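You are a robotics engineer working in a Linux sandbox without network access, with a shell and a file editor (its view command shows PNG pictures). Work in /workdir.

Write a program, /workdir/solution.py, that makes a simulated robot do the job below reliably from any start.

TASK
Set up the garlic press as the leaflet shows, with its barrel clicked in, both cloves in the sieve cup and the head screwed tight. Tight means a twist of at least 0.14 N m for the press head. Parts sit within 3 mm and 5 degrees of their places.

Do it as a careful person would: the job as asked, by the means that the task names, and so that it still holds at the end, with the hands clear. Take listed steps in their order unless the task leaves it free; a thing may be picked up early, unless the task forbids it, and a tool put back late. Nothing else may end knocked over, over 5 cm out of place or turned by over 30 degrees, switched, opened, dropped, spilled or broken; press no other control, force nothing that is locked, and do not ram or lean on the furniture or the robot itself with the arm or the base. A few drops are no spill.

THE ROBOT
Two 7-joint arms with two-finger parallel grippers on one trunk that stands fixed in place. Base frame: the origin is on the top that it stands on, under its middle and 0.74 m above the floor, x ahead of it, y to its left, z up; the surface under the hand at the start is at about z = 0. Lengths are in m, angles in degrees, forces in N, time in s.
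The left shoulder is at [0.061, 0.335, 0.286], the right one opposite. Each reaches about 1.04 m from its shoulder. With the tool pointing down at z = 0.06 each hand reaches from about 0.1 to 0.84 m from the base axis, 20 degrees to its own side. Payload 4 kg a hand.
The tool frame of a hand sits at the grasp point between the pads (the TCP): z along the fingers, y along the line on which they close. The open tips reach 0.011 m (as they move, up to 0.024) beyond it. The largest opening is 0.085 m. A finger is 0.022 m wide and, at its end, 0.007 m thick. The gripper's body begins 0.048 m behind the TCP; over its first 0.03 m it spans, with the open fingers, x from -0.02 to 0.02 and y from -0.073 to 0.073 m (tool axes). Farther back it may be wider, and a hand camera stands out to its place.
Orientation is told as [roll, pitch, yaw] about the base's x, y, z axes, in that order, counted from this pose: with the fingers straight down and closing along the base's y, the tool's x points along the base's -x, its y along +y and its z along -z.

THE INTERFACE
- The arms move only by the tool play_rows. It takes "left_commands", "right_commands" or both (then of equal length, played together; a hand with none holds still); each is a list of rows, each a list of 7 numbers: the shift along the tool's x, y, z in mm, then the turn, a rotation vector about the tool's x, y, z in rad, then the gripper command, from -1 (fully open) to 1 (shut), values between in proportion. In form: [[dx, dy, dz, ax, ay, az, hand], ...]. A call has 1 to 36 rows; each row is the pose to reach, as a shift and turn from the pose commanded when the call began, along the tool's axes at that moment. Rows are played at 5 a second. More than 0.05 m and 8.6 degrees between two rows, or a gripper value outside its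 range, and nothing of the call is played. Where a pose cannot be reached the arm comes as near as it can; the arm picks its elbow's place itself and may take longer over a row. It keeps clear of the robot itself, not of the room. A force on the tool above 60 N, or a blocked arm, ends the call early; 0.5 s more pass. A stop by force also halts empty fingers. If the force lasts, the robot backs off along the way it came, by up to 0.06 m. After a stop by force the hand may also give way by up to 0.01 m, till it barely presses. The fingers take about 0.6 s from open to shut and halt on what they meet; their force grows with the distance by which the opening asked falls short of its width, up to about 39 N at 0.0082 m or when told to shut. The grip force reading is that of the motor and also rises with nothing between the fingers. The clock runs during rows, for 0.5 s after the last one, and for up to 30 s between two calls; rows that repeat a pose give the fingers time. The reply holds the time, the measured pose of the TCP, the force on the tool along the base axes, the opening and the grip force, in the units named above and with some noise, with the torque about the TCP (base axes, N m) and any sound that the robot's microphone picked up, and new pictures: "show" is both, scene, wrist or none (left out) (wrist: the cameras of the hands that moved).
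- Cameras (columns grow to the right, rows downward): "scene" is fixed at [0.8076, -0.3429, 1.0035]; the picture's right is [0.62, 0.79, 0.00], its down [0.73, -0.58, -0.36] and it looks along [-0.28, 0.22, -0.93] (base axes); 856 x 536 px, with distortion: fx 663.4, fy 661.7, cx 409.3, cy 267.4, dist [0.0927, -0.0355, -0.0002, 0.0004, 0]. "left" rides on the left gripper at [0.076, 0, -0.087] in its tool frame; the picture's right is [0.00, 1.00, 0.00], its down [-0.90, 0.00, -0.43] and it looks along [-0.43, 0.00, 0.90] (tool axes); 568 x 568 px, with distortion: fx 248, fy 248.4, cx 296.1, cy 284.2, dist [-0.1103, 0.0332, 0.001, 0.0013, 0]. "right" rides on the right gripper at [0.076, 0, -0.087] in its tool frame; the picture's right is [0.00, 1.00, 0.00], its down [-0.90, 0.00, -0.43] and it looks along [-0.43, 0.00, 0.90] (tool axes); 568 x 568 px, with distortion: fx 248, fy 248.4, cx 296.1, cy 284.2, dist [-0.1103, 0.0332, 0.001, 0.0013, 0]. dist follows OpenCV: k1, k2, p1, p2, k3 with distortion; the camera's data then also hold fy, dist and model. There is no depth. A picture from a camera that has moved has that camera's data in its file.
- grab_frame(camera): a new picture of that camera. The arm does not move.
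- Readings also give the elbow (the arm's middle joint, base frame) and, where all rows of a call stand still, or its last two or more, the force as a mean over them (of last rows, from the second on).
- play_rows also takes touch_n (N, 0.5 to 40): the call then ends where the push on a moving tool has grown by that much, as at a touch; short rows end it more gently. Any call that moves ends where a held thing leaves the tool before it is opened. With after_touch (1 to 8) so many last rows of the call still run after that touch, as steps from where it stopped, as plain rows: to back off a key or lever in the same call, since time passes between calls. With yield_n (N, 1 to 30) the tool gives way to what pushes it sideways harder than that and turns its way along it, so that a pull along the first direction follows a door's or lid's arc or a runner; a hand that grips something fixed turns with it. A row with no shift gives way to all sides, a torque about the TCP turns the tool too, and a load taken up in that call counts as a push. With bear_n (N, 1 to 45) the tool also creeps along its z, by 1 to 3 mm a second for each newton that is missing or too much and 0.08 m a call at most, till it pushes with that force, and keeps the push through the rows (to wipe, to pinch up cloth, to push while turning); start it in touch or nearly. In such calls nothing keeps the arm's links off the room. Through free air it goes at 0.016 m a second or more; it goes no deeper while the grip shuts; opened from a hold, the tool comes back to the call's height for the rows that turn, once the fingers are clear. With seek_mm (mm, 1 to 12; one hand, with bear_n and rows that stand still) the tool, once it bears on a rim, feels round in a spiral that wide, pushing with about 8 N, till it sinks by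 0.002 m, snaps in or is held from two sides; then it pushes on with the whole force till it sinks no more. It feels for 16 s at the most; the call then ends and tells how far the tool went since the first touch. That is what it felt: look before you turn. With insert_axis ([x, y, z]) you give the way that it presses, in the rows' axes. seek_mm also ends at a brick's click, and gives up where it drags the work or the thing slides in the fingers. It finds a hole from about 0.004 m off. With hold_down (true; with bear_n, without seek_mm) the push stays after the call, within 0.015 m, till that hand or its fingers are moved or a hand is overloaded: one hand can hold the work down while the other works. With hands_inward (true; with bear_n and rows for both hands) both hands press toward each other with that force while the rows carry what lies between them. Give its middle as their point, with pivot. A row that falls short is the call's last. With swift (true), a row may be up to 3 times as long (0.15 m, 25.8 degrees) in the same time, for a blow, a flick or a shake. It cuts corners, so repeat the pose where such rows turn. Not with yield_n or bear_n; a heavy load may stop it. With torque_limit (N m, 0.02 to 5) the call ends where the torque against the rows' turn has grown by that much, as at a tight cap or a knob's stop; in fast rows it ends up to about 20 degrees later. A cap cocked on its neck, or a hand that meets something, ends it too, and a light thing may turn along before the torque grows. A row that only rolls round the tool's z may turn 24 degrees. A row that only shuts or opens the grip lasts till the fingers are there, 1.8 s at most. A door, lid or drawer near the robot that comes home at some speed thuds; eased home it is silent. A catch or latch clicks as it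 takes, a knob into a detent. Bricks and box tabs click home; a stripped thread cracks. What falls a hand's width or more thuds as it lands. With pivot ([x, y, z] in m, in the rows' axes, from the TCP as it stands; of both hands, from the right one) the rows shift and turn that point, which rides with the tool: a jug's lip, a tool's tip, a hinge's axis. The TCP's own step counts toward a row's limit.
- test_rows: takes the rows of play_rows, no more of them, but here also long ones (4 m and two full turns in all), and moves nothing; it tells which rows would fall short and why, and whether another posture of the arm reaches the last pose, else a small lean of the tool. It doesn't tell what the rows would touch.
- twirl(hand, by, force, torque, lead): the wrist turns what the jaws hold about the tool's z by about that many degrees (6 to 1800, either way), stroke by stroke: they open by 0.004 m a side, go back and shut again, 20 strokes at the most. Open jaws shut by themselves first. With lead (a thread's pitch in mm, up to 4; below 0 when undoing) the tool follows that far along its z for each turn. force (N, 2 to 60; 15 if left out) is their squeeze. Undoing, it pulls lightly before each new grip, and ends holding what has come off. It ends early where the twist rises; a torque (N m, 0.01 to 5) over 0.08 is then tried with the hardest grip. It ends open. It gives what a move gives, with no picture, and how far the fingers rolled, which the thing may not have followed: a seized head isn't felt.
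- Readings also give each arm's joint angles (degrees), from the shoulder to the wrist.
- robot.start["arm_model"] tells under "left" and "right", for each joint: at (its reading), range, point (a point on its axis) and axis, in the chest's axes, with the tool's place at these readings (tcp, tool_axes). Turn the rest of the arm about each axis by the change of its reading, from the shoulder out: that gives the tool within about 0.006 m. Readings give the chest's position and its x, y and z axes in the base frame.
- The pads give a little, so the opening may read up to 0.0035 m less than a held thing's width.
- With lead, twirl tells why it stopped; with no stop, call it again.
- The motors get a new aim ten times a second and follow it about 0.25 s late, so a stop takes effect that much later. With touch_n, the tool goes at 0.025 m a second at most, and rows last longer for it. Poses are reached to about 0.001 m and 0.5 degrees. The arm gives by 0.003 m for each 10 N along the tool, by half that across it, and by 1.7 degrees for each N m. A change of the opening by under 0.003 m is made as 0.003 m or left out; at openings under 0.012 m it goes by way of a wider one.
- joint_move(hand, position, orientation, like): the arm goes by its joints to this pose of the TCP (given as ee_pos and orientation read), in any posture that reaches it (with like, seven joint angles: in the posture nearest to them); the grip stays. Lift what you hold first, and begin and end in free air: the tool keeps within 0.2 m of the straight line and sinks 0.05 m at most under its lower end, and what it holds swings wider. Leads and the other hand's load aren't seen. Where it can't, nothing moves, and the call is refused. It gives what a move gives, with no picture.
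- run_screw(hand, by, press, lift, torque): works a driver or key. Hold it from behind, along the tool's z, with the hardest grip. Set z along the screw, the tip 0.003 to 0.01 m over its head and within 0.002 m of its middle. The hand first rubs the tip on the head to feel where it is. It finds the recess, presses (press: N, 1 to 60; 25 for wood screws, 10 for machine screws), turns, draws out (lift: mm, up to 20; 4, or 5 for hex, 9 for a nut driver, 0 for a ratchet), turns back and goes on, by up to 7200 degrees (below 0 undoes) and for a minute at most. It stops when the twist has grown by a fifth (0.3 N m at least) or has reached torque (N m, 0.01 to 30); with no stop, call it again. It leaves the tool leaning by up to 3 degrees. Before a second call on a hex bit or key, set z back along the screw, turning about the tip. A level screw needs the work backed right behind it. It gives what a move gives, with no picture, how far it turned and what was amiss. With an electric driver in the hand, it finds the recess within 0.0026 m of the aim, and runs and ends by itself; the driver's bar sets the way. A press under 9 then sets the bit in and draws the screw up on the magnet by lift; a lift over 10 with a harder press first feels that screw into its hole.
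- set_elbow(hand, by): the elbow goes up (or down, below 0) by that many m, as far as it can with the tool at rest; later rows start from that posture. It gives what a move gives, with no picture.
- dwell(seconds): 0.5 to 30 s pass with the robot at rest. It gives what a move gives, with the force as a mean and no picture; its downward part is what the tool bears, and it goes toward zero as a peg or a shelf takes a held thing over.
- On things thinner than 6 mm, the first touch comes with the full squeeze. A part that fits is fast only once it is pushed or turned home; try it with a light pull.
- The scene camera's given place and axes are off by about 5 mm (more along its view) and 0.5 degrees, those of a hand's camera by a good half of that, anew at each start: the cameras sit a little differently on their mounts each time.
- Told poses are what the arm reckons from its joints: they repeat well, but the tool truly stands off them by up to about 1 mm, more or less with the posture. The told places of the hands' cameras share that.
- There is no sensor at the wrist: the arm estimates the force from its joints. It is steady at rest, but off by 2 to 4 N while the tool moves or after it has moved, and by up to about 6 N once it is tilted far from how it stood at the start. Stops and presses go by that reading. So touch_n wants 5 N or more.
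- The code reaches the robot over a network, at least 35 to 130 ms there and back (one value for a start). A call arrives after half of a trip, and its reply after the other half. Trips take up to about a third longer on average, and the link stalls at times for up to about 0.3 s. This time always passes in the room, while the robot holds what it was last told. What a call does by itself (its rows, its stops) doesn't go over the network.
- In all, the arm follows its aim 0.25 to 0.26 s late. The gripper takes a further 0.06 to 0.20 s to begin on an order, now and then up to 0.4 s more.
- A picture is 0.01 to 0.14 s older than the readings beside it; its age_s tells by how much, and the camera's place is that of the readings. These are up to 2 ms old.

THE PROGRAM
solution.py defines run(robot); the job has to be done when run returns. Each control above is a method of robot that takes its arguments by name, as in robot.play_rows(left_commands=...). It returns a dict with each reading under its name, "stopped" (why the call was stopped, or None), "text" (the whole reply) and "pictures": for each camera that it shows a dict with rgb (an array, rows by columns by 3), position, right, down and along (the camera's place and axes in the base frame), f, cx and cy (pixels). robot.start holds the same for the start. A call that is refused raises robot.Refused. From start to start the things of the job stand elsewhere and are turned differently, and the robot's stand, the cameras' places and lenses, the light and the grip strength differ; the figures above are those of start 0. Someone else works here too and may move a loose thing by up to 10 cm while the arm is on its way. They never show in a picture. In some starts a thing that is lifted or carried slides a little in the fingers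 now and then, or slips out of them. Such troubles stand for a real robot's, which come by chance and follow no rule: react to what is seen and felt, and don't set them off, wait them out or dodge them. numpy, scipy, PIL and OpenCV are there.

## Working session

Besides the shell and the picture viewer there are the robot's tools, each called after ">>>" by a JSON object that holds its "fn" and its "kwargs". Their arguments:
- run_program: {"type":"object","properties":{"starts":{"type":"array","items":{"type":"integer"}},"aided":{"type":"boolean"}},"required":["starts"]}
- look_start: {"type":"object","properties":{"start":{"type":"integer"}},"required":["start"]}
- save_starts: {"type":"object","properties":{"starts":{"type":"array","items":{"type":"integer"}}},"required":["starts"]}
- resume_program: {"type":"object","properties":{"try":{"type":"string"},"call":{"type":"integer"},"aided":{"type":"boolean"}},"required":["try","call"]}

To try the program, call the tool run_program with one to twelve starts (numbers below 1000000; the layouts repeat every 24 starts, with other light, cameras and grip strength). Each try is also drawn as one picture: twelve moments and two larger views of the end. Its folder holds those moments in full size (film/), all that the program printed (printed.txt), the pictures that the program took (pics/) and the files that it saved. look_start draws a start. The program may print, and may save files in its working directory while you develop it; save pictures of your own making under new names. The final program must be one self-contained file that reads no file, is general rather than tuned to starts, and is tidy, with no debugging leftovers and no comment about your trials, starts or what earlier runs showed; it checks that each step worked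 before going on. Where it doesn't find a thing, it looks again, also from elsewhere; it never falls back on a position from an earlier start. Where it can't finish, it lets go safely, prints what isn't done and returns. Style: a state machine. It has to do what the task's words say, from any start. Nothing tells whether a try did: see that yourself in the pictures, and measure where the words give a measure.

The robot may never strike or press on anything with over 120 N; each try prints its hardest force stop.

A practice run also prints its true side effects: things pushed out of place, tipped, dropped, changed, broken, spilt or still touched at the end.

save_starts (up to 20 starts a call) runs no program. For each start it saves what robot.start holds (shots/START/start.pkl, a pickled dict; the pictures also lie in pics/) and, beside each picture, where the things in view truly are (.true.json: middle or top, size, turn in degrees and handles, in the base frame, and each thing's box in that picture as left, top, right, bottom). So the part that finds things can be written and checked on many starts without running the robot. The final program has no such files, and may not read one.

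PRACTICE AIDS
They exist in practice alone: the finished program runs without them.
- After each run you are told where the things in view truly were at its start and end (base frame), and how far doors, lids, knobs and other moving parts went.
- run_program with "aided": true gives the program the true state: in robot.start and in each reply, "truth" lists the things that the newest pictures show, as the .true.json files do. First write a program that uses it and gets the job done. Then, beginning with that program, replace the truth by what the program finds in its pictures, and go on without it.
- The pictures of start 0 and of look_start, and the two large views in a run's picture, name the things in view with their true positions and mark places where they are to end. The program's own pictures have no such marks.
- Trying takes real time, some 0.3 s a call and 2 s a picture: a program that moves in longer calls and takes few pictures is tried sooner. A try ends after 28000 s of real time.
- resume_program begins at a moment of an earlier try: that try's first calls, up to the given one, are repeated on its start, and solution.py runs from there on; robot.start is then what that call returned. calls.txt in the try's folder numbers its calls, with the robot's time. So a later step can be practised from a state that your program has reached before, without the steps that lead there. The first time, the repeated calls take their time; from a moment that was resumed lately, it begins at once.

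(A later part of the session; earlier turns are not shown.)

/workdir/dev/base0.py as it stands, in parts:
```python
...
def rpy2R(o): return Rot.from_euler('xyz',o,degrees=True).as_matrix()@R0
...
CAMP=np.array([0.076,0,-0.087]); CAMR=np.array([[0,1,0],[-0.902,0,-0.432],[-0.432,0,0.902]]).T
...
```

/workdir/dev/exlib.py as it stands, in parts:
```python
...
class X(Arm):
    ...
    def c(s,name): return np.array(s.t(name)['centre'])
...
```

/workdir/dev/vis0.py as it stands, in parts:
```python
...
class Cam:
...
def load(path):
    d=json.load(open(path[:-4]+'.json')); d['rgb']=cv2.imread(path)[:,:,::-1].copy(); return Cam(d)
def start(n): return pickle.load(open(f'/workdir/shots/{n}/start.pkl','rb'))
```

View /workdir/tmp/m.png

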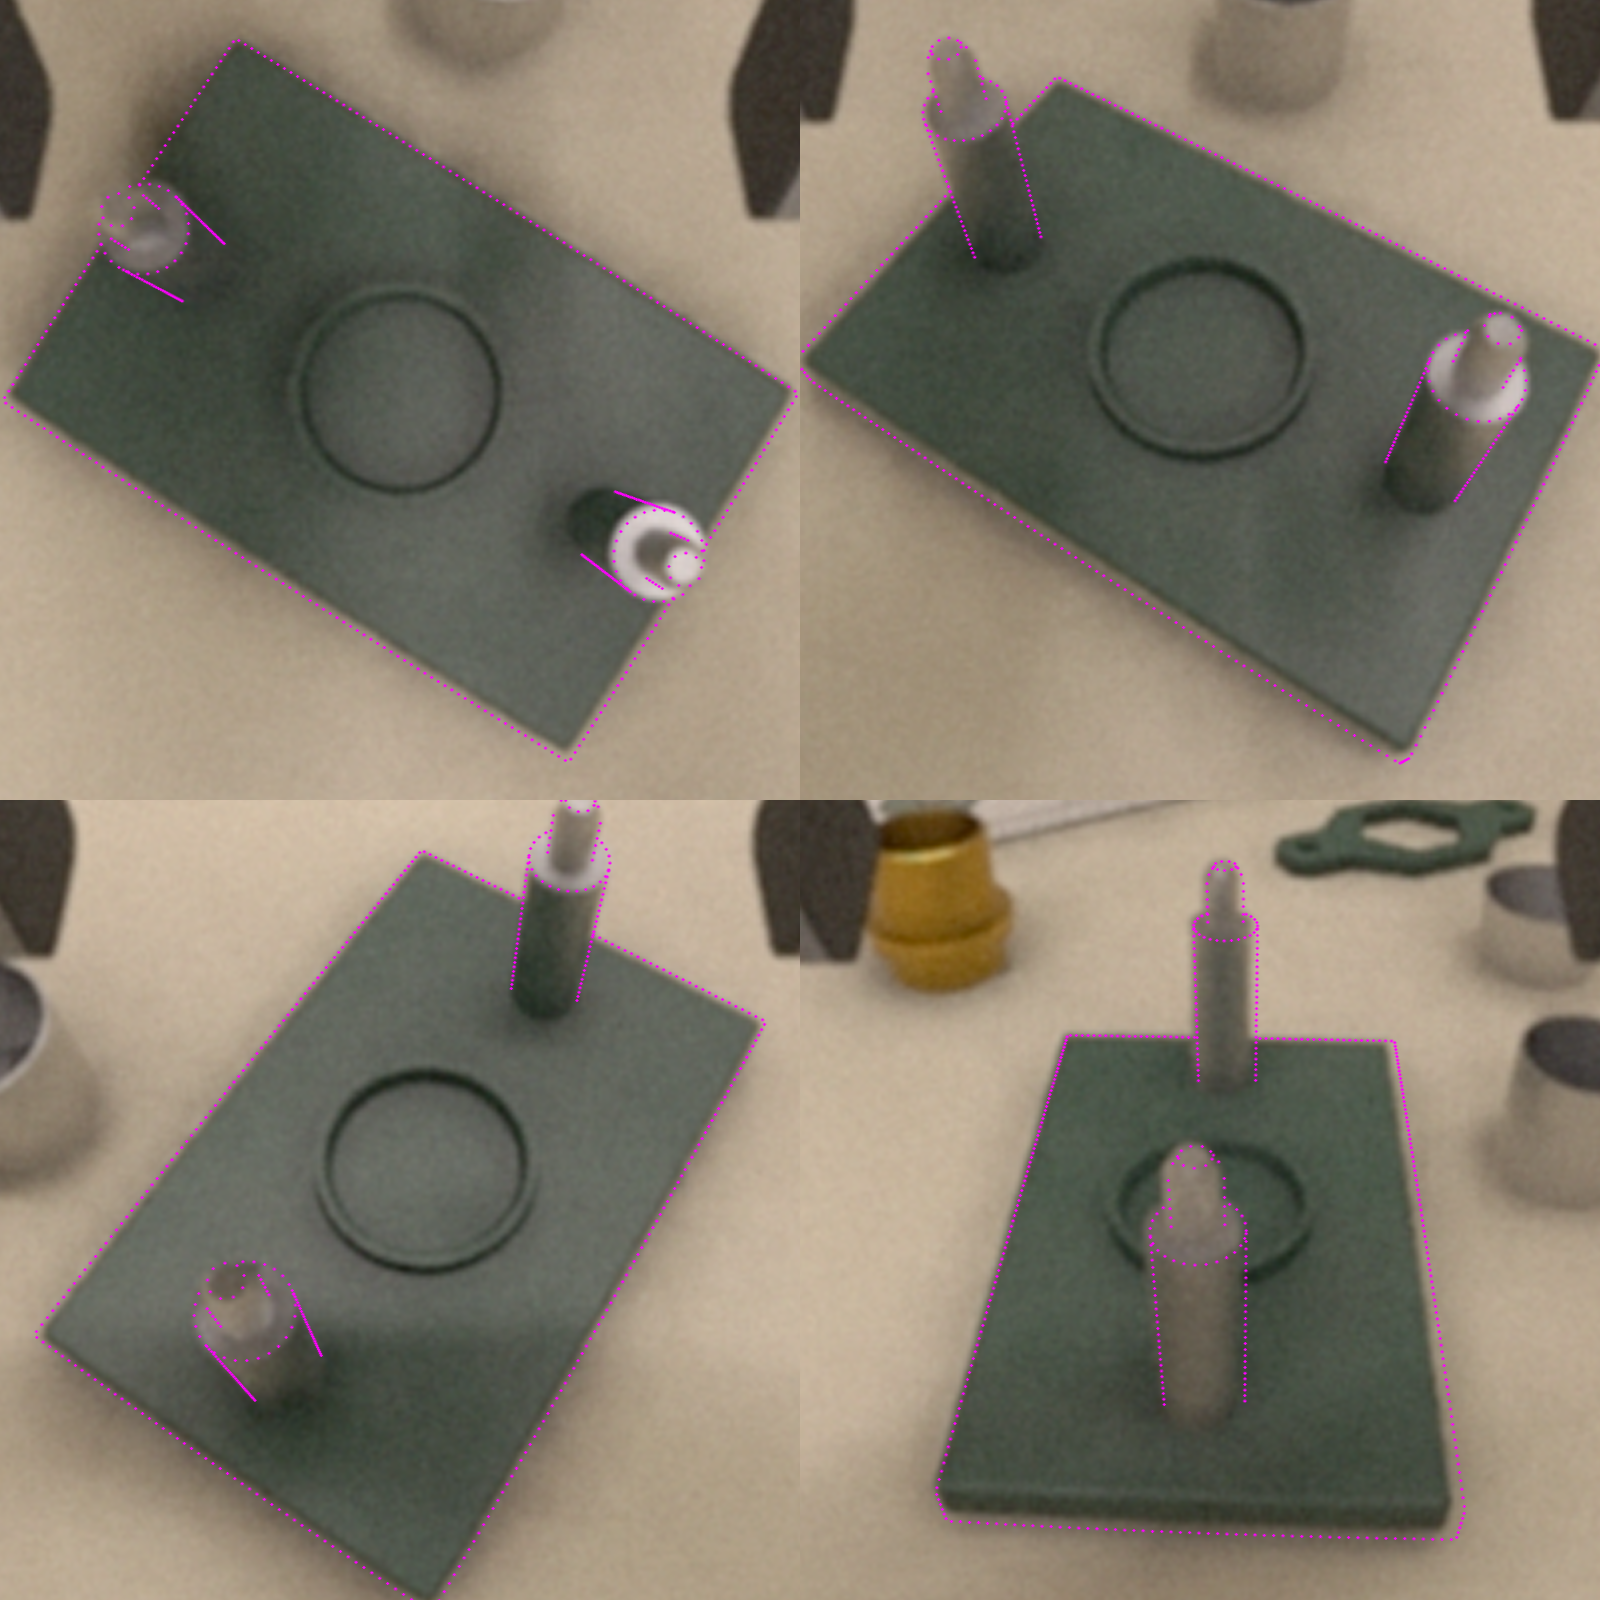

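```bash
cd /workdir; cat > tmp/t.py <<'E'
exec(open('/workdir/dev/geo.py').read()); exec(open('/workdir/dev/base0.py').read())
D=[('007',29,[0.4308,-0.1623,0.0489],[-0.1,0.2,-95.8]),('007',15,[0.557,-0.0651,0.0341],[0,0.2,-95.8]),('007',123,[0.633,-0.1802,0.0581],[0,-0.1,-179.8]),('007',45,[0.6956,-0.0741,0.0187],[0.1,0,-161.9]),('011',180,[0.7084,-0.3204,0.0395],[0,60,180]),('011',170,[0.7168,-0.2117,0.04],[0.5,-30,-37.2]),('011',205,[0.4302,-0.1625,0.1348],[0.1,0.1,-60.2])]
def show(c,p,o):
    R=rpy2R(o); print('tool',R.T@(c.p-p)*1000,'world off',(c.p-p-R@CAMP)*1000,'rot tool',np.degrees(Rot.from_matrix(R.T@c.R@CAMR.T).as_rotvec()),'world',np.degrees(Rot.from_matrix(c.R@CAMR.T@R.T).as_rotvec()))
s=start(15); show(Cam(s['pictures']['right']),np.array(s['right_ee_pos']),s['right_orientation'])
for r,n,p,o in D: show(load(f'runs/{r}_start15/pics/{n:03d}_right.png'),np.array(p),o)
for n in range(8):
    s=start(n)
    for h in ('left','right'): show(Cam(s['pictures'][h]),np.array(s[h+'_ee_pos']),s[h+'_orientation'])
E
python tmp/t.py
```

```text
tool [ 77.5   -0.08 -87.3 ] world off [-1.5  -0.08  0.3 ] rot tool [0.11 0.23 0.  ] world [-0.11  0.23 -0.  ]
tool [ 75.79  -1.19 -87.33] world off [-1.2  -0.09  0.34] rot tool [0.05 0.06 0.06] world [ 0.06  0.05 -0.06]
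tool [ 75.77  -1.23 -87.44] world off [-1.25 -0.11  0.44] rot tool [0.13 0.07 0.06] world [ 0.08  0.12 -0.06]
tool [ 74.75   0.46 -87.23] world off [-1.25 -0.47  0.23] rot tool [-0.05  0.07  0.06] world [-0.05 -0.07 -0.06]
tool [ 74.72  -0.25 -87.  ] world off [-1.29 -0.16  0.  ] rot tool [-0.08  0.03  0.07] world [-0.06 -0.05 -0.07]
tool [ 75.99   0.3  -87.98] world off [-0.86 -0.3   0.48] rot tool [-0.11  0.06 -0.04] world [-0.08 -0.06 -0.07]
tool [ 76.97  -1.07 -87.87] world off [-1.67 -0.09  0.26] rot tool [0.15 0.13 0.03] world [-0.01  0.17 -0.1 ]
tool [ 76.68  -1.08 -87.47] world off [-1.27  0.06  0.47] rot tool [0.16 0.07 0.08] world [-0.02  0.17 -0.08]
tool [ 76.1  -0.5 -85.8] world off [-0.1 -0.5 -1.2] rot tool [-0.02  0.01  0.05] world [ 0.02  0.01 -0.05]
tool [ 75.05  -0.3  -87.33] world off [ 0.95 -0.3   0.33] rot tool [-0.01  0.07  0.01] world [ 0.01  0.07 -0.01]
tool [ 76.1  -0.7 -85.7] world off [-0.1 -0.7 -1.3] rot tool [0.15 0.1  0.01] world [-0.15  0.1  -0.01]
tool [ 74.9   -0.15 -87.46] world off [ 1.1  -0.15  0.47] rot tool [0.09 0.17 0.02] world [-0.09  0.17 -0.02]
tool [ 76.85   0.   -86.13] world off [-0.85  0.   -0.87] rot tool [-0.03  0.03  0.07] world [ 0.03  0.03 -0.07]
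tool [ 76.55  -1.53 -87.13] world off [-0.55 -1.53  0.13] rot tool [-0.05 -0.02  0.02] world [ 0.05 -0.02 -0.02]
tool [ 76.4   0.8 -86. ] world off [-0.4  0.8 -1. ] rot tool [0.06 0.21 0.  ] world [-0.06  0.21 -0.  ]
tool [ 77.25   0.5  -87.33] world off [-1.25  0.5   0.33] rot tool [-0.01  0.19 -0.09] world [0.01 0.19 0.09]
tool [ 76.8   -0.03 -86.1 ] world off [-0.8  -0.03 -0.9 ] rot tool [-0.07  0.18  0.05] world [ 0.07  0.18 -0.05]
tool [ 76.    -0.93 -87.1 ] world off [-0.   -0.93  0.1 ] rot tool [-0.07  0.18  0.01] world [ 0.07  0.18 -0.01]
tool [ 76.6  -0.4 -86.3] world off [-0.6 -0.4 -0.7] rot tool [ 0.02  0.09 -0.01] world [-0.02  0.09  0.01]
tool [ 75.6   -1.07 -87.3 ] world off [ 0.4  -1.07  0.3 ] rot tool [-0.01  0.08  0.01] world [ 0.01  0.08 -0.01]
tool [ 76.25   0.67 -86.13] world off [-0.25  0.67 -0.87] rot tool [ 0.06  0.18 -0.07] world [-0.06  0.18  0.07]
tool [ 77.4    0.22 -87.2 ] world off [-1.4   0.22  0.2 ] rot tool [ 0.05  0.13 -0.07] world [-0.05  0.13  0.07]
tool [ 75.9    0.07 -85.5 ] world off [ 0.1   0.07 -1.5 ] rot tool [-0.01  0.16 -0.03] world [0.01 0.16 0.03]
tool [ 76.1    1.22 -87.  ] world off [-0.1   1.22  0.  ] rot tool [-0.    0.14 -0.05] world [0.   0.14 0.05]
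```

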